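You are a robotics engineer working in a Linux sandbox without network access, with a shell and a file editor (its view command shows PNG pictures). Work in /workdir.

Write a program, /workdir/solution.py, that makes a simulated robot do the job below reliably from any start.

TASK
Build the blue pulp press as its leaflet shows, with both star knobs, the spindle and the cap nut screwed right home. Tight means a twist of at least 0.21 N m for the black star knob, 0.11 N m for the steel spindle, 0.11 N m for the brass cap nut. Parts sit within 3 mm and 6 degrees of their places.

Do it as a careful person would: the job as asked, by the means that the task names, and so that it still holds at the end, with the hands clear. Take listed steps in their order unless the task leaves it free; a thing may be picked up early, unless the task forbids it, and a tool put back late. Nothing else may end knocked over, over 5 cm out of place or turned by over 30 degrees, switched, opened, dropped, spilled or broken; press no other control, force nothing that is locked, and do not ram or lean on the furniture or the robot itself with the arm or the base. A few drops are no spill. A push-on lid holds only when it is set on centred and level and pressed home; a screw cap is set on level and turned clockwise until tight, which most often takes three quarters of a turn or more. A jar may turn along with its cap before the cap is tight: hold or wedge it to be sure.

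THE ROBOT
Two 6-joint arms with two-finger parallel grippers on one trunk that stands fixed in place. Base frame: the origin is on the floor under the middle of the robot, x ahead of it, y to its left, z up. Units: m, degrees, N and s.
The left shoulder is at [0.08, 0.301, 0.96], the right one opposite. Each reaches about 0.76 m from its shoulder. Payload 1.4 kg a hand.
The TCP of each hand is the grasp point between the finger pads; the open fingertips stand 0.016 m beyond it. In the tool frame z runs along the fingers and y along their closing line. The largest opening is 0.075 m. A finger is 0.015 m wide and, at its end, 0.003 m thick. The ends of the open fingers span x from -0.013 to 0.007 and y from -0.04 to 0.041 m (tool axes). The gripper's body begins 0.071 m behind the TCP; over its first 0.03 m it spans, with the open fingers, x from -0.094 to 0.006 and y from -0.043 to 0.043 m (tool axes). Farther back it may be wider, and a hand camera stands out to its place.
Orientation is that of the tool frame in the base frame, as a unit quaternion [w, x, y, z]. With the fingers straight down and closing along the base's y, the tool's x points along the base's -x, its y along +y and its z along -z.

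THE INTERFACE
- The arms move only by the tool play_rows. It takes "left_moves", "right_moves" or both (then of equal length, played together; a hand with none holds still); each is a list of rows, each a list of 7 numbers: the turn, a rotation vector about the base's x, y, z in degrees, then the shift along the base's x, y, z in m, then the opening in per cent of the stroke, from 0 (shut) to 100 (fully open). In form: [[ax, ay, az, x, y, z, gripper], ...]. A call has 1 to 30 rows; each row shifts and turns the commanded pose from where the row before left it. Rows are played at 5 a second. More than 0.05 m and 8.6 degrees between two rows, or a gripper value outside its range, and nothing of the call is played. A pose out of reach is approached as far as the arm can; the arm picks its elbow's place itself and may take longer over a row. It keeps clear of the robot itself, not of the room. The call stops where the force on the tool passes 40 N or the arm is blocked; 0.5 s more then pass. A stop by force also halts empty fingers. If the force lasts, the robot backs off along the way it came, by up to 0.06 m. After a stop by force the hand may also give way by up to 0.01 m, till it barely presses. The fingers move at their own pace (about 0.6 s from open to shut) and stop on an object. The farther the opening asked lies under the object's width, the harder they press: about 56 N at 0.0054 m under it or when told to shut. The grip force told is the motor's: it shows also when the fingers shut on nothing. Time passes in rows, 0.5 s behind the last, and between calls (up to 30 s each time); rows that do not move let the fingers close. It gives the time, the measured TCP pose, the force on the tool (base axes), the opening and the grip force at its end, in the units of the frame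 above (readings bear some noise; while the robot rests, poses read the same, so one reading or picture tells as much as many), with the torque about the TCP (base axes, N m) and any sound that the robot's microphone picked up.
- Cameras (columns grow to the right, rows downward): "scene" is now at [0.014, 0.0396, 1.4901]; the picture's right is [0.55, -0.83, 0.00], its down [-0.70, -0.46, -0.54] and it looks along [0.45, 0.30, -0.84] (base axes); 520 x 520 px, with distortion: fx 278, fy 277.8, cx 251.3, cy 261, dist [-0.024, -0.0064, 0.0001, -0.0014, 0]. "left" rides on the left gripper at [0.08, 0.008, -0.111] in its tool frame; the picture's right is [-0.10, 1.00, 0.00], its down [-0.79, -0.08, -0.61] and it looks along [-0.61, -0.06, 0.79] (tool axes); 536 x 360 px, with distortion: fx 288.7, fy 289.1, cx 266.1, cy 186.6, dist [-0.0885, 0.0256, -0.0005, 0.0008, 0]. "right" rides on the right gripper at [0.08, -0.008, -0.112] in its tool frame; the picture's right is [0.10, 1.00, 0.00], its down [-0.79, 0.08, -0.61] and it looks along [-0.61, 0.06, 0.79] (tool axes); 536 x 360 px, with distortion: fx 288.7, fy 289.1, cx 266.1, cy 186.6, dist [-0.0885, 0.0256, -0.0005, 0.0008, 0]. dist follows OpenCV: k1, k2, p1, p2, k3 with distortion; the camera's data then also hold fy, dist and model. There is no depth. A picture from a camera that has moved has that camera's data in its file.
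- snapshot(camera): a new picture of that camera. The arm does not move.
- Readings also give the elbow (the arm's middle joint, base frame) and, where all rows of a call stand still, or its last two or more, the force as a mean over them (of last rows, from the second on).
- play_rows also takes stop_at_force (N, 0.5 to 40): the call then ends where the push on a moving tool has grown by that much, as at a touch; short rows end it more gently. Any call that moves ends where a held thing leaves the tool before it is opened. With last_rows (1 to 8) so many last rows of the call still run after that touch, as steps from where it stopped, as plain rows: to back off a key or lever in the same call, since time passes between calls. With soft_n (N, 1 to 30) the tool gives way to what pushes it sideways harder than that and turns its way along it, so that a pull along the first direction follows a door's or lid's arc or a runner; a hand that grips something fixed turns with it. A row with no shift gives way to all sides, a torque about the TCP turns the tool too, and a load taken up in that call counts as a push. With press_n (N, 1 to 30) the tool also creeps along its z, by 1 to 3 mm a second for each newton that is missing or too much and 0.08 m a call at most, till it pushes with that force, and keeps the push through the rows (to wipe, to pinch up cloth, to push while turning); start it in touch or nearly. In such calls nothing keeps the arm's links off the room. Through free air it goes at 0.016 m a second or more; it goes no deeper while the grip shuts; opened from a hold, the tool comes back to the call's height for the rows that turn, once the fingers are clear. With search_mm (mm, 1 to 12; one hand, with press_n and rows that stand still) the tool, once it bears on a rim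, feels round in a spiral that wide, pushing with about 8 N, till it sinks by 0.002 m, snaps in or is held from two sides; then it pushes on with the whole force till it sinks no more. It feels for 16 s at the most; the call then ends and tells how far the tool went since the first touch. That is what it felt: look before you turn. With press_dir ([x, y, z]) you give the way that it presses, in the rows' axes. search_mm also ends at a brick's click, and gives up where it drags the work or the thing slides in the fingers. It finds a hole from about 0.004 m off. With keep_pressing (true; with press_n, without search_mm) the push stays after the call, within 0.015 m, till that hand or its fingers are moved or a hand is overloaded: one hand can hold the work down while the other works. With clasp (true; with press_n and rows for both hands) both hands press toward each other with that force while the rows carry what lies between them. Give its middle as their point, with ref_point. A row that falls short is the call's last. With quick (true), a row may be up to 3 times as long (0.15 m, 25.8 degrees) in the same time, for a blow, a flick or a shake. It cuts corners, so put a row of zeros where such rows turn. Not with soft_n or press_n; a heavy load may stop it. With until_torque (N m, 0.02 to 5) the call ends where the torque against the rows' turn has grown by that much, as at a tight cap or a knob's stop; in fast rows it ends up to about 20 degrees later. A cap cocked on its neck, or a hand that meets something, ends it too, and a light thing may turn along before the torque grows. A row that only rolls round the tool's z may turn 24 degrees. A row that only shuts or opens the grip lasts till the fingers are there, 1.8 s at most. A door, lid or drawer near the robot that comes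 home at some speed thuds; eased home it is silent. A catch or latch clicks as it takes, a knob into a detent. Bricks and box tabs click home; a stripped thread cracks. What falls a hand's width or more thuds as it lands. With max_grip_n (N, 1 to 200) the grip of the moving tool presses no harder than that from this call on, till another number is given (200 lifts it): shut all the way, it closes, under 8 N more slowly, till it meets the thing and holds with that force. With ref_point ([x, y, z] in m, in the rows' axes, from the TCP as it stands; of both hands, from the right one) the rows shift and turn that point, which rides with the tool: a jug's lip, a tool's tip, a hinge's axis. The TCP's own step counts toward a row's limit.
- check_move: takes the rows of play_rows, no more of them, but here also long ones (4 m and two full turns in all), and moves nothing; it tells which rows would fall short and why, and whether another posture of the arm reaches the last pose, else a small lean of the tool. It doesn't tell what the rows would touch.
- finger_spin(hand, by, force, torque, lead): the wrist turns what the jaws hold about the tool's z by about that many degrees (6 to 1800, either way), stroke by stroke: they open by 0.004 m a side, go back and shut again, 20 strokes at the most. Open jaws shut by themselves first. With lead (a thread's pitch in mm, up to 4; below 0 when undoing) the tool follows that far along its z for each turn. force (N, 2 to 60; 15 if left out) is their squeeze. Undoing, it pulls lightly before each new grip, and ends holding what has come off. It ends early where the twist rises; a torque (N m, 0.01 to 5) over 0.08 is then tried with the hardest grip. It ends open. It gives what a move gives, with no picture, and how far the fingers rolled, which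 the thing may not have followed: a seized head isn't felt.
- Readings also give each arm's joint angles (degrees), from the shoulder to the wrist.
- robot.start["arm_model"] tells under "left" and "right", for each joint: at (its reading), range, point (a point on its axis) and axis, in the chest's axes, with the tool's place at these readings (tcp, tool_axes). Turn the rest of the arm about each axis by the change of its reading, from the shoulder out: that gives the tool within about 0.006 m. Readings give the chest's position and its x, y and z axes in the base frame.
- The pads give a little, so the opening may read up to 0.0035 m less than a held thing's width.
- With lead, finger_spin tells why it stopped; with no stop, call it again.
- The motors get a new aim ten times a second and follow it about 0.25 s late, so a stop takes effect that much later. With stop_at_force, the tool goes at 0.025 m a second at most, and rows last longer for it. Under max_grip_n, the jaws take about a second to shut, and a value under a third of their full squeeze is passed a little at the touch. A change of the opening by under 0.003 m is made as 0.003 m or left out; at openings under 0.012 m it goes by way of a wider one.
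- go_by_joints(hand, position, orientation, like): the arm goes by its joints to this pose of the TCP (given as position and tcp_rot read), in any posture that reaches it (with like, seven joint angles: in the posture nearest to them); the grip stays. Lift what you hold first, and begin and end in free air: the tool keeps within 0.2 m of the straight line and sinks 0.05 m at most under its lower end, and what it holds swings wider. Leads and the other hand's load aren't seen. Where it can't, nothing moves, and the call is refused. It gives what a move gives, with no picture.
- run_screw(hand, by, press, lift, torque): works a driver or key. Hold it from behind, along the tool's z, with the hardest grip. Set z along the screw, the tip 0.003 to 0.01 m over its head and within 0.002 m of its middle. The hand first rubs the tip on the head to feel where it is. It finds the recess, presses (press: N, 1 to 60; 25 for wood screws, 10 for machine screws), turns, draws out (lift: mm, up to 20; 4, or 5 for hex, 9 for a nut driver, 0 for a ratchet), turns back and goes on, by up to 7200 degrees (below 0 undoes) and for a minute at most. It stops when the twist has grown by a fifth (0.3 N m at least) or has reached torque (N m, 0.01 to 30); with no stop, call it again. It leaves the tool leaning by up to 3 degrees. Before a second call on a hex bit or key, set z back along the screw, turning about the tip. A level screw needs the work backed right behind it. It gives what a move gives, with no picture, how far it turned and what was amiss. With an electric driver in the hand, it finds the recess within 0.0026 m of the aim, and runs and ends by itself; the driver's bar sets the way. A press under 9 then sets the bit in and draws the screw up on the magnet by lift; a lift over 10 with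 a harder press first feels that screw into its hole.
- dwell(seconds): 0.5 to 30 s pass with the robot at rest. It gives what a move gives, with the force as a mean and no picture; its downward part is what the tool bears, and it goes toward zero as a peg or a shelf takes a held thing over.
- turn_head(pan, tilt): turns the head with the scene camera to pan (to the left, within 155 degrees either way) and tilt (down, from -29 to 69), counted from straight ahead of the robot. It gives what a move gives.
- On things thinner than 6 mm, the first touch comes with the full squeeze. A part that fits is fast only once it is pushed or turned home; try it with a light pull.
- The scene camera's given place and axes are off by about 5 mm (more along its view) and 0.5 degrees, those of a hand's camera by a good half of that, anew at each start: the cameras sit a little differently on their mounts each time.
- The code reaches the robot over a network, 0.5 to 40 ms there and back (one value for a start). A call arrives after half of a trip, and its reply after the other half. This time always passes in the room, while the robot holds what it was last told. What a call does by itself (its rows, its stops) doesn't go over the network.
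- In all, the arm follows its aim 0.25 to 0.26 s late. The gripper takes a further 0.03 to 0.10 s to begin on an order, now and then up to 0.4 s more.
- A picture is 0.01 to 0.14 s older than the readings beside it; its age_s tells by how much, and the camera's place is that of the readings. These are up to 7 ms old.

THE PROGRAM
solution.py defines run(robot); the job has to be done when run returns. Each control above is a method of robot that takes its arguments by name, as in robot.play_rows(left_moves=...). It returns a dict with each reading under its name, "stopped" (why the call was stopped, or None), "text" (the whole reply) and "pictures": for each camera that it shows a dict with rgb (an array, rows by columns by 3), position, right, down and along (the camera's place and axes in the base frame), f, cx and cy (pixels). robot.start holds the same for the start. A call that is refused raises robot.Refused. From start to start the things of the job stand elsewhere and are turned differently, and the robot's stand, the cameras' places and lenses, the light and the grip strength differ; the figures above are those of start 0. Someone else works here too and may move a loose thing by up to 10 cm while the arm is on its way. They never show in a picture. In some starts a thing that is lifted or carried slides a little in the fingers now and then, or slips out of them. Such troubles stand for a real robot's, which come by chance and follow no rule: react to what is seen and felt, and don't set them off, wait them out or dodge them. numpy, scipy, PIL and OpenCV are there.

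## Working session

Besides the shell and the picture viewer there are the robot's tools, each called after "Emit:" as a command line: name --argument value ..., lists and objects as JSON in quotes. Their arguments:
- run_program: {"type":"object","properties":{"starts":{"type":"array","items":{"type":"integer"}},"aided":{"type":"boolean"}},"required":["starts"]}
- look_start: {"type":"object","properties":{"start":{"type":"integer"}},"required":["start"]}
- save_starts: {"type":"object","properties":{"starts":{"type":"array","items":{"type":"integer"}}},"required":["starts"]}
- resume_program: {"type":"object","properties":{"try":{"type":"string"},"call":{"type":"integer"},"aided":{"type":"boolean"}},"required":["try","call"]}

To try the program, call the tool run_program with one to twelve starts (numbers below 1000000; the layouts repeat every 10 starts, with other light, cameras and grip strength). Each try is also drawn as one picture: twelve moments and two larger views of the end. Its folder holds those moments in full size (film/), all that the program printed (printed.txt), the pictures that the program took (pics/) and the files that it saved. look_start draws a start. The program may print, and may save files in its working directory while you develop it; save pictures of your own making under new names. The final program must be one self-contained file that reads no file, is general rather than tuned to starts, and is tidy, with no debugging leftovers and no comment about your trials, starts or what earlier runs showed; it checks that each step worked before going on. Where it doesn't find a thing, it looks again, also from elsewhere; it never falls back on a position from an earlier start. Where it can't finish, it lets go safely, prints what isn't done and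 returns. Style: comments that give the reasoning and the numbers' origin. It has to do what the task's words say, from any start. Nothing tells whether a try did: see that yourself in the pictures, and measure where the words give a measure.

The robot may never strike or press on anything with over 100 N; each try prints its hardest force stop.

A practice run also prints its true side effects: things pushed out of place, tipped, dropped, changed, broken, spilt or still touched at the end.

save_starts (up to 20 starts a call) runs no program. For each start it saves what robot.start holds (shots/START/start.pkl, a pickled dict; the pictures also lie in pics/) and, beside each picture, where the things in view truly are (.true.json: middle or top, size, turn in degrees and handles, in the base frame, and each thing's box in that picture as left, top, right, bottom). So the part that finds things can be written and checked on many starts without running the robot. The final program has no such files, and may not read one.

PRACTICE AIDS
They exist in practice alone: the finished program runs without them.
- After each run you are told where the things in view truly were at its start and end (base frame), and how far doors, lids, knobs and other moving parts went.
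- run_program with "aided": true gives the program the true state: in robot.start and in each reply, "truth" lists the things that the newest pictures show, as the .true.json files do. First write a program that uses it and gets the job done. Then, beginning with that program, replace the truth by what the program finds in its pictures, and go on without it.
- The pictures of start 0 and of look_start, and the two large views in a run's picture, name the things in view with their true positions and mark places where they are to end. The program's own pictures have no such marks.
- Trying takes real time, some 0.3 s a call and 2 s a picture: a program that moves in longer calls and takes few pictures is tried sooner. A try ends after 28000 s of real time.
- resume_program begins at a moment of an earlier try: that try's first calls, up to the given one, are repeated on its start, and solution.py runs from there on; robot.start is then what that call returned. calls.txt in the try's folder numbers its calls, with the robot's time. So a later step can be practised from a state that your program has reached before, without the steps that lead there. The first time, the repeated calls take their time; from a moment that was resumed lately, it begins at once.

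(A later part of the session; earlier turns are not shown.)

```bash
cd /workdir && cat src/75_planning.py
```

```text
# -------------------------------------------------------------------- choosing the grasps
# The press stands too far off for fingers that point straight down. So the hand is tilted
# about its closing line: the pads stay upright, and a part stays as level as it was taken.

PINCH = np.array([0, 0, 8 * MM])    # where the pads hold a part, in the tool's frame
TIP = shift(z=0.016)                # the fingers' ends
FOOT = np.array([0, 0, 10 * MM])    # where a pillar meets a part that it is to draw along
SHAFT = 9.8 * MM                    # of the spindle, between its collar and its tip
SPINS = np.arange(0.0, 360, 7.5)


class Grasp(NamedTuple):
    unspun: np.ndarray      # the tool's pose in the part's frame
    width: float
    worth: float = 1        # less for those that are only a makeshift

    def tool(self, spin):
        return turn("z", spin) @ self.unspun

    def gape(self, spare):
        return min(self.width + (spare / 2 if self.width == SHAFT else spare), WIDEST)


@functools.cache
def grasps(name):
    """All ways to hold a part, and a table over them and the spins about the part's axis
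    of how good they are: 0 where the hand would meet the part short of its pads."""
    part, pinch = PARTS[name], shift(*-PINCH)
    tilted = turn("y", -np.arange(-180, 180, 5)) @ DOWN
    found = [Grasp(at(z=part.pinch) @ T @ pinch, part.width * MM) for T in tilted]
    if name in TUMBLES and name != "yoke":
        # Once it has fallen over, the table may leave room for the very fingertips only.
        found += [Grasp(at(z=part.pinch - 5) @ T @ at(z=-12), part.width * MM, 0.4) for T in tilted]
    if name == "spindle":
        # Where it lies across the reach, the fingertips take its collar by the two faces.
        found += [Grasp(at(16, z=44) @ turn("y", -90) @ turn("z", roll) @ pinch, 15.5 * MM, 0.9)
                  for roll in (90, -90)]
        # Its shaft may be within reach where the collar is not.
        found += [Grasp(at(z=66.5) @ turn("y", -tilt) @ DOWN @ at(z=-11), SHAFT, 0.5)
                  for tilt in range(-70, -15, 5)]
    good = np.zeros((len(found), len(SPINS)))
    for row, grasp in zip(good, found):
        balls = np.r_[finger_balls(grasp.width + 4 * MM), body_balls(1)[3]]
        P = carried(grasp.tool(SPINS), balls[:, :3]).reshape(-1, 3)
        clear = SHAPES[name].distance(P).reshape(len(SPINS), -1) > balls[:, 3]
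        row[:] = grasp.worth * clear.all(1)
    return found, good


class Carry(NamedTuple):
    """One pick and place: the spins are about the part's axis, at its start and its goal."""
    thing: Thing
    arm: Arm
    grasp: Grasp
    spin: float
    spin_there: float
    origin: np.ndarray      # where the part is taken from
    stop: np.ndarray        # a resting place on the way, or None for the part's seat


class Pull(NamedTuple):
    """A stroke that draws a part nearer, with the shut fingertips or with a pillar's foot."""
    arm: Arm
    hoe: Carry              # the pillar's, or None
    start: np.ndarray       # poses of the hook, counted from the part's origin
    end: np.ndarray


class Planner(Survey):

    setbacks = 0        # with each one the choice gets more random, so as not to repeat it

    def ease(self, arm, tools, opening, rise, thing):
        """How comfortably an arm reaches tool poses, and those up to `rise` above them: 0 where
        it can't, and 1 with supple joints and 8 mm round the hand."""
        Q = arm.joints(np.array([tools, raised(tools, rise / 2), raised(tools, rise),
                                 shift(z=rise) @ tools]))
        ease = supple(arm, Q).min(0).clip(0, 1)
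        for q in Q:
            if ease.any():
                room = self.clearance(arm, q[ease > 0], finger_balls(opening), [thing], alone=True)
                ease[ease > 0] = np.minimum(ease[ease > 0], np.clip((room - MM) / (7 * MM), 0, 1))
        return ease

    def holds(self, thing, T, rise=0.05, spare=0.018):
        """The ease of a part's grasps at the pose T: a table over arms, grasps and spins."""
        found, good = grasps(thing.name)
        tools = T @ np.array([grasp.tool(SPINS) for grasp in found])
        # A tilt of 25 degrees reaches well. Pads that lean by over 30 degrees can't get round
        # a lying part, but for a shaft that has room under it.
        good = good * (1 - (155 - lean(tools)) ** 2 / 8000) * (lean(tools) > 105)
        good *= np.abs(tools[..., 2, 1]) < [[0.8 * (lean(T) > 45) if g.width == SHAFT else 0.5]
                                            for g in found]
        table = np.zeros((len(self.arms),) + good.shape)
        for ease, arm in zip(table, self.arms):
            for gape in {grasp.gape(spare) for grasp in found}:
                chosen = (good > 0) & np.array([[grasp.gape(spare) == gape] for grasp in found])
                ease[chosen] = good[chosen] * self.ease(arm, tools[chosen], gape, rise, thing)
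        chance = min(0.25 * self.setbacks, 0.8)
        return table * self.dice.uniform(1 - chance, 1, table.shape[:2] + (1,))

    def holds_at(self, thing, seat, rise, spare):
        """The same for work on the press. Tilted backwards, a hand has its camera looking
        straight down, where it can't tell heights nor parts from their shadows."""
        backwards = np.array([[grasp.unspun[2, 0]] for grasp in grasps(thing.name)[0]])
        return self.holds(thing, seat.T, rise, spare) * np.clip(1 - 2 * backwards, 0.05, 1)

    def resting_places(self, thing):
        """Poses in which a part could be put down for a new grasp: among the places where
        the parts first lay, the free one that is handiest for each arm, and for both."""
        P = self.bench
        room = np.min([apart(t, P + 5 * MM * UP) for t in self.things if t is not thing], 0)
        room -= thing.shape.radius
        away = np.array([norm((P - shoulder(arm.side))[:, :2]) for arm in self.arms])
        rests, places = [LYING if thing.name == "spindle" else np.eye(4)], []
        if lean(thing.T) > 30 and thing.name in TUMBLES:
            rests.append(resting(thing.name, TUMBLES[thing.name][0]))
        rests = [turn("z", yaw) @ rest for rest in rests
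                 for yaw in range(0, 360, 30 if lean(rest) or PARTS[thing.name].turns else 360)]
        for distance in (*away, away.max(0)):
            merit = np.minimum(room, 0.07) - 0.5 * np.abs(distance - 0.35) - 9 * (room < 0.012)
            if merit.max() > -1:
                places += list(shift(*P[merit.argmax()]) @ rests)
        return places

    def plan(self, thing, seat, begun=None, early=False):
        """The next carry towards a part's seat, or None if no hand gets at the part. It ends
        on the table if it's too `early` for the part, or if it was `begun` and went wrong."""
        part, found = PARTS[thing.name], grasps(thing.name)[0]
        period = len(SPINS) // part.turns if part.turns else 1
        if thing.name == "pillar" and lean(thing.T) > 45 and not begun:    # its ends are alike
            thing.T = max(thing.T, thing.T @ at(z=80) @ turn("y", 180),
                          key=lambda T: self.holds(thing, T).max())

        def kept(table):
            # A part keeps its grasp through a carry, but for the spins that look alike.
            return neighbourly(table).reshape(-1, len(SPINS) // period, period)

        def link(a, b):
            return np.sqrt(a.max(1) * b.max(1))

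        start = kept(self.holds(thing, thing.T, *headroom(thing, thing.parent)))
        goal, stop = kept(self.holds_at(thing, seat, *headroom(thing, True))), None
        direct = -1 if begun or early else link(start, goal).max()
        if begun:
            held = np.zeros((len(self.arms), len(found), len(SPINS)))
            row = [grasp is begun.grasp for grasp in found]
            held[self.arms.index(begun.arm), row, SPINS == begun.spin] = 1
            start = kept(held)
        if direct < 0.45 and start.any():
            places = self.resting_places(thing) + ([begun.origin] if begun else [])
            tables = [kept(self.holds(thing, T)) for T in places]
            onward = [link(a, goal).max() for a in tables]
            onward = [max(onward[i], *[0.6 * min(link(a, b).max(), more)
                                       for b, more in zip(tables, onward)])
                      for i, a in enumerate(tables)]
            # A part that is in the hand has to be put down, even where nothing comes of it.
            merit = [0.6 * np.sqrt(link(start, a).max() * (more + 0.01 * bool(begun)))
                     for a, more in zip(tables, onward)]
            self.note("staging", direct, max(merit, default=0), max(onward, default=0))
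            if max(merit, default=0) > direct:
                goal, stop = tables[np.argmax(merit)], places[np.argmax(merit)]
        merit = link(start, goal)
        if not merit.any() or (stop is None and direct < 0):
            return None
        row, column = np.unravel_index(merit.argmax(), merit.shape)
        spins = [SPINS[table[row, :, column].argmax() * period + column] for table in (start, goal)]
        self.note("plan", thing.name, merit.max(), row // len(found), row % len(found) * 5 - 180, *spins, stop is None)
        return Carry(thing, self.arms[row // len(found)], found[row % len(found)], *spins,
                     begun.origin if begun else thing.T, stop)

    def plan_rake(self, thing):
        """The best pull for a part that lies too far off to be pinched, or None. Where the
        fingertips only just get behind it, a pillar in the fingers adds 50 mm to them."""
        arm = min(self.arms, key=lambda a: norm(shoulder(a.side) - thing.T[:3, 3]))
        hoes, best = [], (-np.inf, None)
        for pillar in self.named("pillar"):
            ease = neighbourly(self.holds(pillar, pillar.T)[self.arms.index(arm)])
            row, column = np.unravel_index(ease.argmax(), ease.shape)
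            if ease.any() and pillar is not thing and not pillar.parent:
                grasp, spin = grasps("pillar")[0][row], SPINS[column]
                hoes.append((ease.max(), Carry(pillar, arm, grasp, spin, spin, pillar.T, pillar.T)))
        hoes = [None] + [hoe for _, hoe in sorted(hoes, key=lambda option: option[0])[-1:]]
        for (worth, *draw), hoe, side in itertools.product(self.draws(thing, arm), hoes, (-1, 1)):
            worth -= 0.1 * bool(hoe)
            if worth + 0.7 > best[0]:
                margin, pull = self.pull(thing, arm, hoe, side, *draw)
                if margin > 0 and worth + min(margin, 0.7) > best[0]:
                    best = worth + min(margin, 0.7), pull
        return best[1]

    def draws(self, thing, arm):
        """Ways in which a part could be drawn over the table, the worthiest first. Each is as
        long as it takes to make the part easy to pinch, if nothing is in the way so far."""
        heading, found = bearing(thing.T[:3, 3] - shoulder(arm.side)), []
        skin = carried(thing.T, thing.shape.skin)
        others, back = [t for t in self.things if t is not thing], self.base.T[:3, 1]
        free = lambda way: all(apart(t, skin + way).min() > 0 for t in others)
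        if thing.name == "yoke" and lean(thing.T) > 45 and free(-0.03 * thing.T[:3, 2]):
            # No pinch rights it from its side, but a push above its bore tips it on its feet.
            found.append((1, -0.04 * thing.T[:3, 2] * [1, 1, 0], 26))
        for aside in range(-60, 61, 20):
            ways = -np.outer(np.arange(0.02, 0.091, 0.01), turn("z", heading + aside)[:3, 0])
            on_table = (spot_under(thing, 0) + ways) @ back > (self.bench @ back).min()
            ways = ways[np.cumprod(on_table & [free(way) for way in ways]) > 0][2:]
            if len(ways):
                # The part falls 25 mm short: the hook starts in the air, and the soft arm trails.
                ends = shift(*(ways - 0.025 * unit(ways)).T) @ thing.T
                eased = [self.holds(thing, T).max() for T in ends]
                worth = 2 * np.minimum(eased, 0.4) - 3 * norm(ways) - abs(aside) / 300
                found.append((worth.max(), ways[worth.argmax()]))
        return sorted(found, key=lambda option: -option[0])

    def pull(self, thing, arm, hoe, side, draw, level=0):
        """The best pull along `draw`, `level` mm over the table, and the worst of its margins:
        0 where it just works, and 1 with ease. The hand is rolled to one `side`, so that its
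        body stays off the table."""
        centre, spared = spot_under(thing, self.table), [hoe.thing] if hoe else []
        outward = bearing(centre - shoulder(arm.side))
        near = [t for t in self.things
                if t not in spared and apart(t, centre + 5 * MM * UP) < thing.shape.radius + 0.09]
        hook, girth, (tips, shanks) = TIP, 0, np.split(finger_balls(0), [30])
        if hoe:
            held = inverse(hoe.grasp.tool(hoe.spin))
            hook, girth = shift(*carried(held, FOOT)), hoe.grasp.width / 2
            tips = np.concatenate([Tube.ring(girth - 2 * MM, z * MM)[0][::2]
                                   for z in (2, 7, 13, 20, 28)])
            tips = np.c_[carried(held, tips), np.full(len(tips), 2 * MM)]
            shanks = finger_balls(2 * girth)
        P, r = tips[:, :3], tips[:, 3]

        def stages(X, more=0):
            """Tool poses over the start, and at the start, middle and end. The hook is aimed
            `up` mm over the level; if that is under the table, the table stops it."""
            yaw, tilt, roll, along, across, up = X.T
            T = shift(*centre) @ turn("z", bearing(-draw)) @ at(along, across)
            facing = turn("z", outward + yaw) @ turn("y", -tilt) @ DOWN @ turn("z", roll)
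            T[:, :3, :3] = facing[:, :3, :3]
            # The hand ends steeper than it began, so that the wrist stays where it is.
            twist = np.r_[-220 * np.cross(UP, draw), draw]
            T = np.array([nudged(T, share * twist) for share in (0, 0, 0.5, 1)]) @ inverse(hook)
            lowest = (carried(T, P)[..., 2] - r).min(-1)
            T[..., 2, 3] += self.table + np.maximum(level + up + more, 0) * MM - lowest
            T[0, :, 2, 3] += top(thing) - self.table + 0.012
            return T

        def merit(X):
            T = stages(X)
            Q, B = arm.joints(T), carried(T[1], P)
            spare = np.min([apart(t, B + rise * MM * UP) - r
                            for t in near for rise in (5, 11)], (0, 2))
            B = carried(stages(X, 3)[1], P)     # the hand may be this much too high
            # A hook that slopes over a rim meets it later, and draws it along all the same.
            bite = np.max([r - apart(thing, B + ahead * MM * unit(draw))
                           for ahead in (8, 13, 18)], 0)
            touch = (B[np.arange(len(B)), bite.argmax(1)] - centre) / MM
            room = np.min([self.clearance(arm, q, shanks, spared + [thing], True) for q in Q], 0)
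            # The push goes through the part's middle, and low: higher up, things topple.
            margins = np.minimum([
                1.3 * supple(arm, Q).min(0), (room / MM - 7) / 8, (spare / MM - 1) / 5,
                (bite.max(1) / MM - 2) / 3, 1.5 - np.abs(np.cross(touch, unit(draw))[:, 2]) / 4,
                (level + 19 - touch[:, 2]) / 5], 1)
            return margins.min(0) + 0.1 * margins.mean(0) - 0.1

        # Random pulls first; then the best are varied, by less and less.
        reach, wide = (thing.shape.radius + girth) / MM + 8, girth / MM + 10
        low, high = np.array([[-50, 25, 57 * side - 58, -reach, -wide, -3],
                              [50, 80, 57 * side + 58, reach, wide, 9]])
        X = self.dice.uniform(low, high, (12000, 6))
        T = stages(X)[:2]
        ends = carried(T[1], hook[:3, 3])
        X = X[(arm.leeway(arm.joints(T)).min(0) > 0) & (apart(thing, ends) > girth + 2 * MM)
              & (apart(thing, ends + 13 * MM * unit(draw)) < girth + 2 * MM)][:600]
        if len(X) == 0:
            return 0, None
        for scatter in np.geomspace(0.07, 0.01, 14):
            best = X[np.argsort(-merit(X))[:25]]
            varied = self.dice.normal(self.dice.choice(best, 200), scatter * (high - low))
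            X = np.r_[best, varied.clip(low, high)]
        path = shift(*-thing.T[:3, 3]) @ at(z=2 * min(level + X[0, 5], 0)) @ stages(X[:1])[1::2, 0]
        self.note("rake", bool(hoe), merit(X[:1])[0], (draw * 1e3).round().tolist(), X[0].round().tolist())
        return merit(X[:1])[0], Pull(arm, hoe, *(path @ hook))

    def plan_strokes(self, thing, seat):
        """The arm, the grasp and the run of spins that turn a part best. A long stroke saves
        regrips, but its ends must not be awkward."""
        table = self.holds_at(thing, seat, PARTS[thing.name].thread * MM + 0.03, 0.012)
        worst, best = table, (0,)
        for n in range(1, 19):
            worst = np.minimum(worst, np.roll(table, n, -1))
            merit = np.minimum(worst, 0.7) * n / (n + 4) + 0.05 * worst
            if merit.max() > best[0]:
                best = (merit.max(), n, *np.unravel_index(merit.argmax(), merit.shape))
        if not best[0]:
            raise Mishap(f"no hand can turn the {thing.name}")
        _, n, side, row, first = best
        self.note("strokes", thing.name, best[0], side, row * 5 - 180, SPINS[first], n * 7.5)
        return self.arms[side], grasps(thing.name)[0][row], SPINS[first] - SPINS[:n + 1]


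def supple(arm, Q):
    """0 where a joint is at the end of its use, and 1 with 15 degrees to each limit. The elbow
    gets more: near full stretch it opens by a degree for each mm that the goal is off."""
    return np.minimum((arm.leeway(Q) - 2) / 13, (Q[..., 2] - arm.offset[2] - CROOK - 12) / 24)


def headroom(thing, guided):
    """How far a part must be lifted to come free, and how much wider than it the fingers open."""
    return (PARTS[thing.name].entry * MM + 0.03, 0.008) if guided else (0.05, 0.018)


def raised(tool, rise):
    """A tool pose moved up along the plane of its pads."""
    up = UP - tool[..., 2:3, 1] * tool[..., :3, 1]
    return pose(tool[..., :3, :3], tool[..., :3, 3] + rise * up / up[..., 2:])


def apart(thing, P):
    """The distances of points from a thing."""
    return thing.shape.distance(carried(inverse(thing.T), P.reshape(-1, 3))).reshape(P.shape[:-1])


def top(thing):
    return carried(thing.T, thing.shape.skin)[:, 2].max()


def neighbourly(ease):
    """Prefers the middle of a range of good spins."""
    return np.where(ease > 0, 0.6 * ease + 0.4 * np.mean(
        [np.roll(ease, k, -1) for k in range(-4, 5)], 0), 0)
```

```bash
cd /workdir && cat src/80_handling.py
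```

```text
# ------------------------------------------------------------------- taking and setting down

FAIR = np.array([2.5, 2.5, 3, 1.2 * MM, 1.2 * MM, 3 * MM])      # near enough for open fingers
CAUGHT = 0.014      # friction leaves a hand 10 mm off at worst; with more, it leans on something
WOBBLE = spread((1.5, 1.5, 3), (1.5, 1.5, 2))   # of a part that has been let go on the press
SPUN = dict(knob=10, dish=3, yoke=1)    # degrees by which a part's turn may be misjudged


def height(thing, seat):
    return carried(inverse(seat.T), thing.T[:3, 3])[2]


def near_seat(thing, seat):
    return norm(gap(thing.T, seat.T)[3:5]) < 0.02


def spin_of(thing, T):
    """Degrees by which a thing is turned about its axis from the pose T."""
    return bearing((inverse(T) @ thing.T)[:3, 0])


def upright(thing, seat, rise):
    """The pose so high over a seat in which a part is turned as it is now."""
    return seat.T @ shift(z=rise) @ turn("z", spin_of(thing, seat.T))


def slack(part):
    """How well a part is lined up before it goes in. The yoke's eyes are 75 mm from its
    middle, so that 0.4 degrees of turn use up half of their play."""
    twist = {0: 8, 1: 2, 2: 0.4}[part.turns]
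    return np.array([2, 2, twist, 0.45 * part.play * MM, 0.45 * part.play * MM, 2.5 * MM])


class Handling(Planner):

    carry = None        # the one that was begun last
    vouched = None      # a thing that was missed, and then found where it was thought to be

    def press(self):
        return [t for t in self.things if self.base in t.chain()]

    def find_spin(self, views, thing):
        if thing.name in SPUN:
            hunt(views, [thing], self.things, thing,
                 twist_grid((turning(thing.T[:3, 2], SPUN[thing.name] / 2), 7)))

    def eye_on(self, arm, thing, reach):
        """Finds, in a new picture, where a thing and its neighbours are from the hand."""
        view, lying = self.look(arm), thing.name == "spindle" and not thing.parent
        near = [t for t in self.things if norm(t.T[:3, 3] - thing.T[:3, 3]) < 0.2 + t.shape.radius
                and t is not arm.held and (t.parent or t.name not in ("leaflet", "spindle"))]
        hunt([view], near if lying else self.press() if thing.parent else [thing],
             self.things, arm.hand,
             twist_grid(*[(sliding(axis, 1.5), reach) for axis in view.camera.T[:3, :2].T]))
        freedom = {t: spread((0, 0, 1), (2, 2, 0)) for t in near if t not in self.press()}
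        freedom[arm.hand] = spread(0.4, 3)
        freedom[thing] = spread((0, 0, 5), (0.15, 0.15, 2) if thing.parent else (3, 3, 0))
        self.find_spin([view], thing)
        found = fit([view], near, self.things, freedom, (6, 6, 4, 4, 3, 2, 2))[0]
        arm.believe()
        others = [t for t in self.things if t is not thing]
        shown = view.shows(carried(thing.T, thing.shape.skin), others).mean()
        if lying:
            merit, seen = self.match_spindle([view], spot_under(thing, self.table),
                                             4 + 2 * reach, thing.T[:3, 2])
            self.note("lying", view, [seen], merit, shown, gap(thing.T, seen.T))
            there = merit > 4 and seen.T[:3, 2] @ thing.T[:3, 2] > 0.9
            if there and shown > 0.4:
                thing.T = seen.T @ turn("z", spin_of(thing, seen.T))    # its roll doesn't show
        else:
            self.note("eye", view, [t for t in near if t is not thing] + [thing], found[thing], shown)
            there = found[thing] > (0.25 if thing.parent else 0.3)
        # Of a part that is largely hidden, one picture proves nothing.
        if not there and shown > (0.7 if lying else 0.3) and thing is not self.vouched:
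            raise Lost(thing, f"the {thing.name} is not where it was")

    def surround(self, arm, thing, grasp, spin, spare):
        """Brings the open fingers down round a thing, along the plane of their pads."""
        planned, gape = thing.T, grasp.gape(spare)

        def tool(rise):
            # A round part is taken from the planned side, however the pictures find it turned.
            turned = 0 if PARTS[thing.name].turns else spin_of(thing, planned)
            return raised(thing.T @ grasp.tool(spin - turned), rise)

        def column(rises):
            Q = arm.joints(np.array([tool(rise) for rise in rises]))
            return Q, self.clearance(arm, Q, finger_balls(gape), [thing]) / MM

        clear = max(top(thing) - carried(tool(0), PINCH)[2] + 0.018, 0.02)   # tips over its top
        self.park(self.other(arm))
        rises = np.arange(clear + 0.03, 0.019, -0.01)
        hovers, room = column(rises)
        margin = np.minimum(np.minimum(arm.leeway(hovers), room / 2), 3)
        highest = np.minimum.accumulate(margin[::-1])[::-1].round().argmax()
        clear = min(clear, rises[highest])
        enough = min(column(np.linspace(0, clear, 6))[1].min(), 8) - 3.5
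        self.travel(arm, hovers[highest], gape)
        self.eye_on(arm, thing, 6)
        if column(np.linspace(0, clear, 6))[1].min() < enough:
            raise Mishap(f"there is less room round the {thing.name} than it seemed")
        arm.move(arm.line(tool(clear)), 0.5)
        self.eye_on(arm, thing, 2)
        arm.trim(tool(clear), FAIR * [1, 1, 1, 1.5, 1.5, 2], PINCH, 5)
        arm.move(arm.line(tool(2 * MM)), 0.25)
        blocked = norm(gap(arm.hand.T, tool(2 * MM))[3:]) > CAUGHT
        if blocked or arm.trim(tool(0.5 * MM), np.r_[FAIR[:5], 1.2 * MM], PINCH, 6) > 4:
            raise Mishap(f"the fingers don't get round the {thing.name}")

    def rake(self, thing, pull):
        """Draws a part nearer. The hook may be aimed up to 6 mm under the table, so as to
        slide on it for sure; at full stretch the soft arm makes 1 N of that."""
        arm, hoe, start, end = pull
        self.park(self.other(arm))
        self.draw_back()
        if hoe:
            self.take(hoe)
        else:
            arm.grip(0)
            arm.play([], 3)
        tip = carried(hoe.thing.local, FOOT) if hoe else TIP[:3, 3]
        clear = top(thing) - self.table + 0.016
        tool = lambda hook, rise=0: shift(*thing.T[:3, 3] + rise * UP) @ hook @ shift(*-tip)
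        self.travel(arm, arm.joints(tool(start, clear)))
        for reach in (6, 2):
            self.eye_on(arm, thing, reach)
            if arm.leeway(arm.joints(np.array([tool(start), tool(start, clear)]))).min() < 0:
                raise Mishap(f"the {thing.name} lies farther off than it seemed")
            arm.trim(tool(start, clear), FAIR, tip, 5)
        arm.move(arm.line(tool(start, 0.014)), 0.2)
        arm.trim(tool(start, 0.014), FAIR, tip, 4)
        arm.sink(carried(arm.hand.T, tip)[2] - carried(tool(start), tip)[2], tip)
        self.note("hooked", gap(arm.hand.T @ shift(*tip), tool(start) @ shift(*tip)))
        twist = gap(start, end)
        stroke = nudged(start, np.outer(np.linspace(0.1, 1, 10), twist))
        arm.move(arm.joints(tool(stroke)), 0.2, free=False)
        self.note("raked", gap(arm.hand.T @ shift(*tip), tool(end) @ shift(*tip)))
        drawn = twist[3:] * [1, 1, 0]
        thing.T = shift(*drawn) @ thing.T
        self.missing.add(thing)
        arm.move(arm.line(shift(*-4 * MM * unit(drawn)) @ arm.hand.T), 0.2, free=False)
        arm.rise(clear + 0.02)
        if hoe:
            self.check_hold(arm)
            self.set_down(hoe)
        self.find_again(thing)
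        self.missing.discard(thing)

    def take(self, carry):
        self.carry = carry
        thing, arm, grasp = carry[:3]
        rise, spare = headroom(thing, thing.parent)
        self.surround(arm, thing, grasp, carry.spin, spare)
        arm.grip(0, PARTS[thing.name].squeeze)
        self.note("grip", gap(thing.T @ grasp.tool(carry.spin), arm.hand.T), arm.opening)
        if abs(arm.opening - (grasp.width - MM)) > 4 * MM:
            raise Lost(thing, f"the fingers missed the {thing.name}")
        thing.attach(arm.hand)
        arm.held, arm.gripped = thing, arm.opening
        # The pads have centred it and set it square to themselves.
        planned, y = inverse(grasp.tool(carry.spin)), np.array([0, 1, 0])
        pivot = shift(*carried(inverse(planned), PINCH))
        off, axis = gap(planned @ pivot, thing.local @ pivot), planned[:3, 2] * (1 - y)
        off = np.r_[off[:3] * y + (off[:3] @ axis) * axis, off[3:] * (1 - y)]
        thing.local = nudged(planned @ pivot, off) @ inverse(pivot)
        arm.rise(rise, 0.4)
        self.check_hold(arm)

    def slip(self, arm, mm, degrees):
        """The freedom of a part between the pads: it may slide along them and swing about
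        the closing line. But a stubby part hardly swings, and pictures misjudge its lean."""
        thing, (x, y, z) = arm.held, arm.hand.T[:3, :3].T
        degrees *= thing.shape.radius > 0.022
        pinch = carried(arm.hand.T, PINCH) - thing.T[:3, 3]
        return np.array([sliding(x, mm), sliding(z, mm), turning(y, degrees, pinch),
                         sliding(y, 1 if thing.name == "knob" else 0.4), turning(x, 0.3, pinch),
                         turning(z, 0.3, pinch),
                         turning(thing.T[:3, 2], SPUN.get(thing.name, 0))]).T

    def check_hold(self, arm):
        """Measures how the part lies in the fingers; it may have slid or turned there. The
        farther a fit strays from what was known, the more edges it has to gain."""
        thing, view = arm.held, self.look(arm)
        if arm.opening < arm.gripped / 2:
            raise Mishap(f"the {thing.name} has slipped out")
        A, known, fits = self.slip(arm, 1, 1.5).T, thing.local, []
        for reach, handicap in ((0, 0), (3, 0.03), (9, 0.12)):
            thing.local = known
            if reach and thing.name in SPUN:
                hunt([view], [thing], [thing], thing, twist_grid(
                    (A[6] / 2, {"yoke": 30}.get(thing.name, 7)), (2 * A[0], 2)))
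            if reach:
                hunt([view], [thing], [thing], thing, twist_grid(*[(a, reach) for a in A[:3]]))
            found = fit([view], [thing], [thing], {thing: self.slip(arm, 1.5, 2)},
                        (6, 4, 4, 3, 2, 2))[0]
            fits.append((found[thing] - handicap, thing.local))
        found, thing.local = max(fits, key=lambda option: option[0])
        self.note("hold", view, thing, [f for f, _ in fits], gap(known, thing.local))
        if found < 0.23:
            raise Mishap(f"the {thing.name} is not seen in the hand")

    def post_watcher(self, arm, point):
        """A hand's camera looks along its fingers and can't tell depth; so the other hand
        watches from the side, and from a new place each time. Returns the arms with a view."""
        watcher, thing = self.other(arm), arm.held
        Q, cameras = self.vantages(watcher, point, 0.15, 0.36, 30000)
        eyes, own = cameras[:, :3, 3], carried(arm.hand.T, arm.mount[:3, 3]) - point
        skin = carried(thing.T, thing.shape.skin)
        P = np.r_[skin[::1 + len(skin) // 20], point + Tube.ring(0.02, 0)[0][::6]]
        hands, balls = self.in_the_way(watcher)
        known = [t for t in self.things if t is not thing] + [hands[1 + self.arms.index(arm)]]
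        merit = self.share_in_view(watcher, cameras, P) ** 2 / norm(eyes - point)
        merit *= 0.1 + np.abs(np.sin(np.radians(bearing(eyes - point) - bearing(own))))
        merit *= np.minimum(norm(eyes - carried(watcher.hand.T, watcher.mount[:3, 3])), 0.12)
        best = np.argsort(-merit)[:60]
        merit = [merit[k] * in_sight(P, eyes[k], known, balls).mean() ** 2 for k in best]
        posted = self.take_post(watcher, Q[best[np.argsort(merit)[::-1][:3]]])
        return [arm, watcher] if posted else [arm]

    def sight_press(self, arms, thing, freedom, reach):
        """Fits the hands and one part against the press, in new pictures. Returns the shares
        of the edges found of the press and of that part."""
        for watcher in arms[1:]:
            watcher.relax()     # it may have crept on, unread, while the other arm worked
        views = [self.look(arm) for arm in arms]
        press = [t for t in self.press() if t is not thing]
        for view in views if reach else ():
            hunt([view], press, self.things, view.camera.parent, twist_grid(
                *[(sliding(axis, 1.2), reach) for axis in view.camera.T[:3, :2].T]))
        free = {arm.hand: spread(0.4, 3) if reach else spread(0.2, 1.5) for arm in arms}
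        free.update({t: spread((0, 0, 0.3), (0.3, 0.3, 0.3)) for t in press if t is not self.base})
        free[thing] = freedom
        found, in_view, _ = fit(views, press + [thing], self.things, free, (6, 6, 4, 4, 3, 3, 2, 2))
        if thing is arms[0].held and len(arms) > 1:
            # Along the holder's line of sight the fit may have caught on the wrong edges.
            first, hand = {frame: frame.local for frame in free}, arms[0].hand
            depth = unit((thing.T[:3, 3] - views[0].eye) * [1, 1, 0])
            hunt(views[1:], [thing], self.things, hand, twist_grid(
                (sliding(depth, 0.6), 12), (sliding(UP, 0.8), 4), (turning(hand.T[:3, 1], 1), 3)))
            second = fit(views, press + [thing], self.things, free, (4, 4, 3, 3, 2, 2))
            if second[0][thing] > found[thing]:
                found, in_view, _ = second
            else:
                for frame, local in first.items():
                    frame.local = local
        for arm in arms:
            arm.believe()
        of_press = np.average([found[t] for t in press], weights=[in_view[t] for t in press])
        self.note("sight", views, press + [thing], (of_press, found[thing]))
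        return of_press, found[thing]

    def sight_hold(self, arms, reach=0):
        thing = arms[0].held
        of_press, of_part = self.sight_press(arms, thing, self.slip(arms[0], 1.5, 2), reach)
        if of_press < 0.35:
            raise Lost(self.base, "the press is not where it was")
        if of_part < 0.35:
            self.check_hold(arms[0])

    def placing(self, carry, place):
        """The tool's pose that has the held part so high over a place, as it now lies in the
        fingers."""
        thing, turns = carry.arm.held, PARTS[carry.arm.held.name].turns
        turned = bearing((carry.grasp.tool(carry.spin_there) @ thing.local)[:3, 0])
        turned -= wrapped(turned, 360 / turns) if turns else 0
        return lambda rise: shift(z=rise) @ place.T @ turn("z", turned) @ inverse(thing.local)

    def set_down(self, carry):
        """Puts the held part on the table, aiming 5 mm under it to be sure of the touch."""
        arm, tool = carry.arm, self.placing(carry, Frame(carry.stop))
        self.travel(arm, arm.joints(tool(0.04)))
        arm.move(arm.line(tool(0.008)), 0.3)
        arm.trim(tool(0.008), FAIR * [1, 1, 3, 3, 3, 1], PINCH, 4)
        arm.sink(0.013, PINCH)
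        thing = self.release(arm, None, 0.04)
        thing.T = carry.stop @ turn("z", spin_of(thing, carry.stop))

    def enter(self, arm, tool, seat):
        """Lines the held part up over its place and lowers it till its host guides it.
        Returns the arms that have a view of it."""
        thing = arm.held
        part, hover = PARTS[thing.name], 4 * MM
        entry, free = part.entry * MM, (part.entry - part.thread) * MM
        plunge, enough = min(free + MM, 7 * MM), min(free - 2.1 * MM, 3.5 * MM)

        def poised():
            q = arm.joints(shift(*aside) @ tool(entry))
            if arm.leeway(q) < 0:
                raise Mishap(f"the {thing.name} has slid too far in the fingers")
            return arm.pose(arm.sunk(q, -hover, thing.local[:3, 3]))

        # Should the pictures mislead, later tries are made farther, nearer and to the sides.
        offsets = [(0, 0), (0, 0), (1, 0), (0, 0), (-1, 0), (0, 1), (0, -1)]
        for tried, (far, left) in enumerate(offsets):
            if tried % 2 == 0:
                self.check_hold(arm)
            if tried in (0, 3):
                arms = self.post_watcher(arm, carried(seat.T, [0, 0, entry]))
                self.sight_hold(arms, 6)
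            heading = turn("z", bearing(arm.hand.T[:3, 2]))
            aside = carried(heading, [far, left, 0]) * part.play * MM
            for _ in range(3):
                if norm(gap(arm.hand.T, poised())[3:]) > 4 * MM:
                    arm.move([arm.joints(poised())], 0.15)
                arm.trim(poised(), slack(part), thing.local[:3, 3])
                self.sight_hold(arms)
                miss = gap(thing.T, poised() @ thing.local)
                self.note("miss", miss)
                if np.abs(miss / slack(part)).max() < 1.4:
                    break
            over = height(thing, seat) - entry
            arm.sink(over + plunge, thing.local[:3, 3])
            self.note("depth", entry - height(thing, seat), gap(thing.T, seat.T))
            if MM < entry - height(thing, seat) < enough:
                # It is past the rim, but the shoulder's arc has it rubbing on one side.
                arm.move(arm.line(shift(*aside) @ tool(entry - plunge - MM)), 0.1, free=False)
                self.note("depth", entry - height(thing, seat), gap(thing.T, seat.T))
            depth = entry - height(thing, seat)
            if depth > enough and norm(gap(thing.T, seat.T)[3:5]) < 8 * MM:
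                return arms
            arm.move([arm.sunk(arm.q, -hover - depth - 2 * MM, thing.local[:3, 3])],
                     0.15, free=False)
        raise Lost(self.base, f"the {thing.name} won't go in")      # the press may have moved

    def insert(self, carry, seat):
        arm, thing = carry.arm, carry.arm.held
        part, tool = PARTS[thing.name], self.placing(carry, seat)
        entry, rest = part.entry * MM, part.thread * MM
        self.travel(arm, arm.joints(tool(entry + 0.03)))
        arm.move(arm.line(tool(entry + 0.014)), 0.3)
        arms = self.enter(arm, tool, seat)
        if height(thing, seat) > rest + 4 * MM:
            arm.move(arm.line(tool(rest + 2 * MM)), 0.2, free=False)
        # Its guide leaves it some play, and the plays of a stack add up: so centre it.
        centred = tool(height(thing, seat))
        arm.trim(centred, FAIR * [1, 1, 1, 0.7, 0.7, 1], thing.local[:3, 3], 4)
        arm.sink(max(height(thing, seat) - rest, 0) + 2 * MM, thing.local[:3, 3])
        self.note("seat", gap(thing.T, seat.T))
        self.release(arm, self.base, np.clip(entry + 0.03, 0.04, 0.07))
        self.check_seat(arms, thing, seat, rest)

    def sits(self, thing, seat, rise):
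        """Whether a part is in its seat, or as much over it as its thread may hold it up. At
        first only three quarters of the task's 3 mm and 6 degrees will do."""
        off, turns = gap(seat.T, thing.T)[3:] / MM, PARTS[thing.name].turns
        twist = wrapped(spin_of(thing, seat.T), 360 / turns) if turns else 0
        aloft = off[2] - np.clip(off[2], 0, (rise / MM + 3) * (rise > 0))
        worst = max(norm(off[:2]) / 3, abs(aloft) / 2.7, lean(thing.T) / 5.4, abs(twist) / 6)
        return worst < min(0.75 + 0.1 * self.setbacks, 1)

    def check_seat(self, arms, thing, seat, rise):
        """Makes sure that a part is where it was put, `rise` over its seat."""
        thing.T = upright(thing, seat, rise)
        found = self.sight_press(arms, thing, WOBBLE, 2)[1]
        self.note("set", thing.name, gap(seat.T @ shift(z=rise), thing.T)[3:] * 1e3, lean(thing.T), spin_of(thing, seat.T), found)
        if found < 0.36:
            raise Lost(thing, f"the {thing.name} is not seen in its place")
        if not self.sits(thing, seat, rise):
            raise Mishap(f"the {thing.name} sits askew")
        self.settle(thing, seat, rise)

    def settle(self, thing, seat, rise):
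        """A part that rests in its seat is level; the pictures only place it within its play."""
        aside = gap(seat.T, thing.T)[3:5]
        thing.T = shift(*aside) @ upright(thing, seat, height(thing, seat) if rise else 0)

    def find_at_seat(self, thing, seat):
        """A part that was lost over its seat may well have slid down its guide. If so, about
        half of its edges or more show there; if not, a third at the most."""
        part, point, fits = PARTS[thing.name], seat.T[:3, 3], []
        rises = [*np.arange(part.thread, -1, -2.5) * MM,
                 np.clip(height(thing, seat), 0, part.entry * MM)]
        poses = [upright(thing, seat, rise) for rise in rises]
        thing.attach(self.base)
        thing.T = poses[0]
        with self.wary_of(thing):
            views = [self.glance(point, 0.07)]
            views.append(self.glance(point, 0.07, views))
        for T in poses:
            thing.T = T
            self.find_spin(views, thing)
            found, in_view, _ = fit(views, [thing], self.things, {thing: WOBBLE}, (4, 3, 2, 2))
            fits.append((found[thing] * (in_view[thing] > 15), thing.T))
        found, thing.T = max(fits, key=lambda option: option[0])
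        self.note("at seat", views, [thing], [f for f, _ in fits], gap(seat.T, thing.T))
        return found > 0.42

    def release(self, arm, parent, rise):
        arm.relax()
        thing, arm.held = arm.held, None
        thing.attach(parent)
        arm.grip(arm.opening + 0.01)
        arm.rise(rise)
        return thing
```

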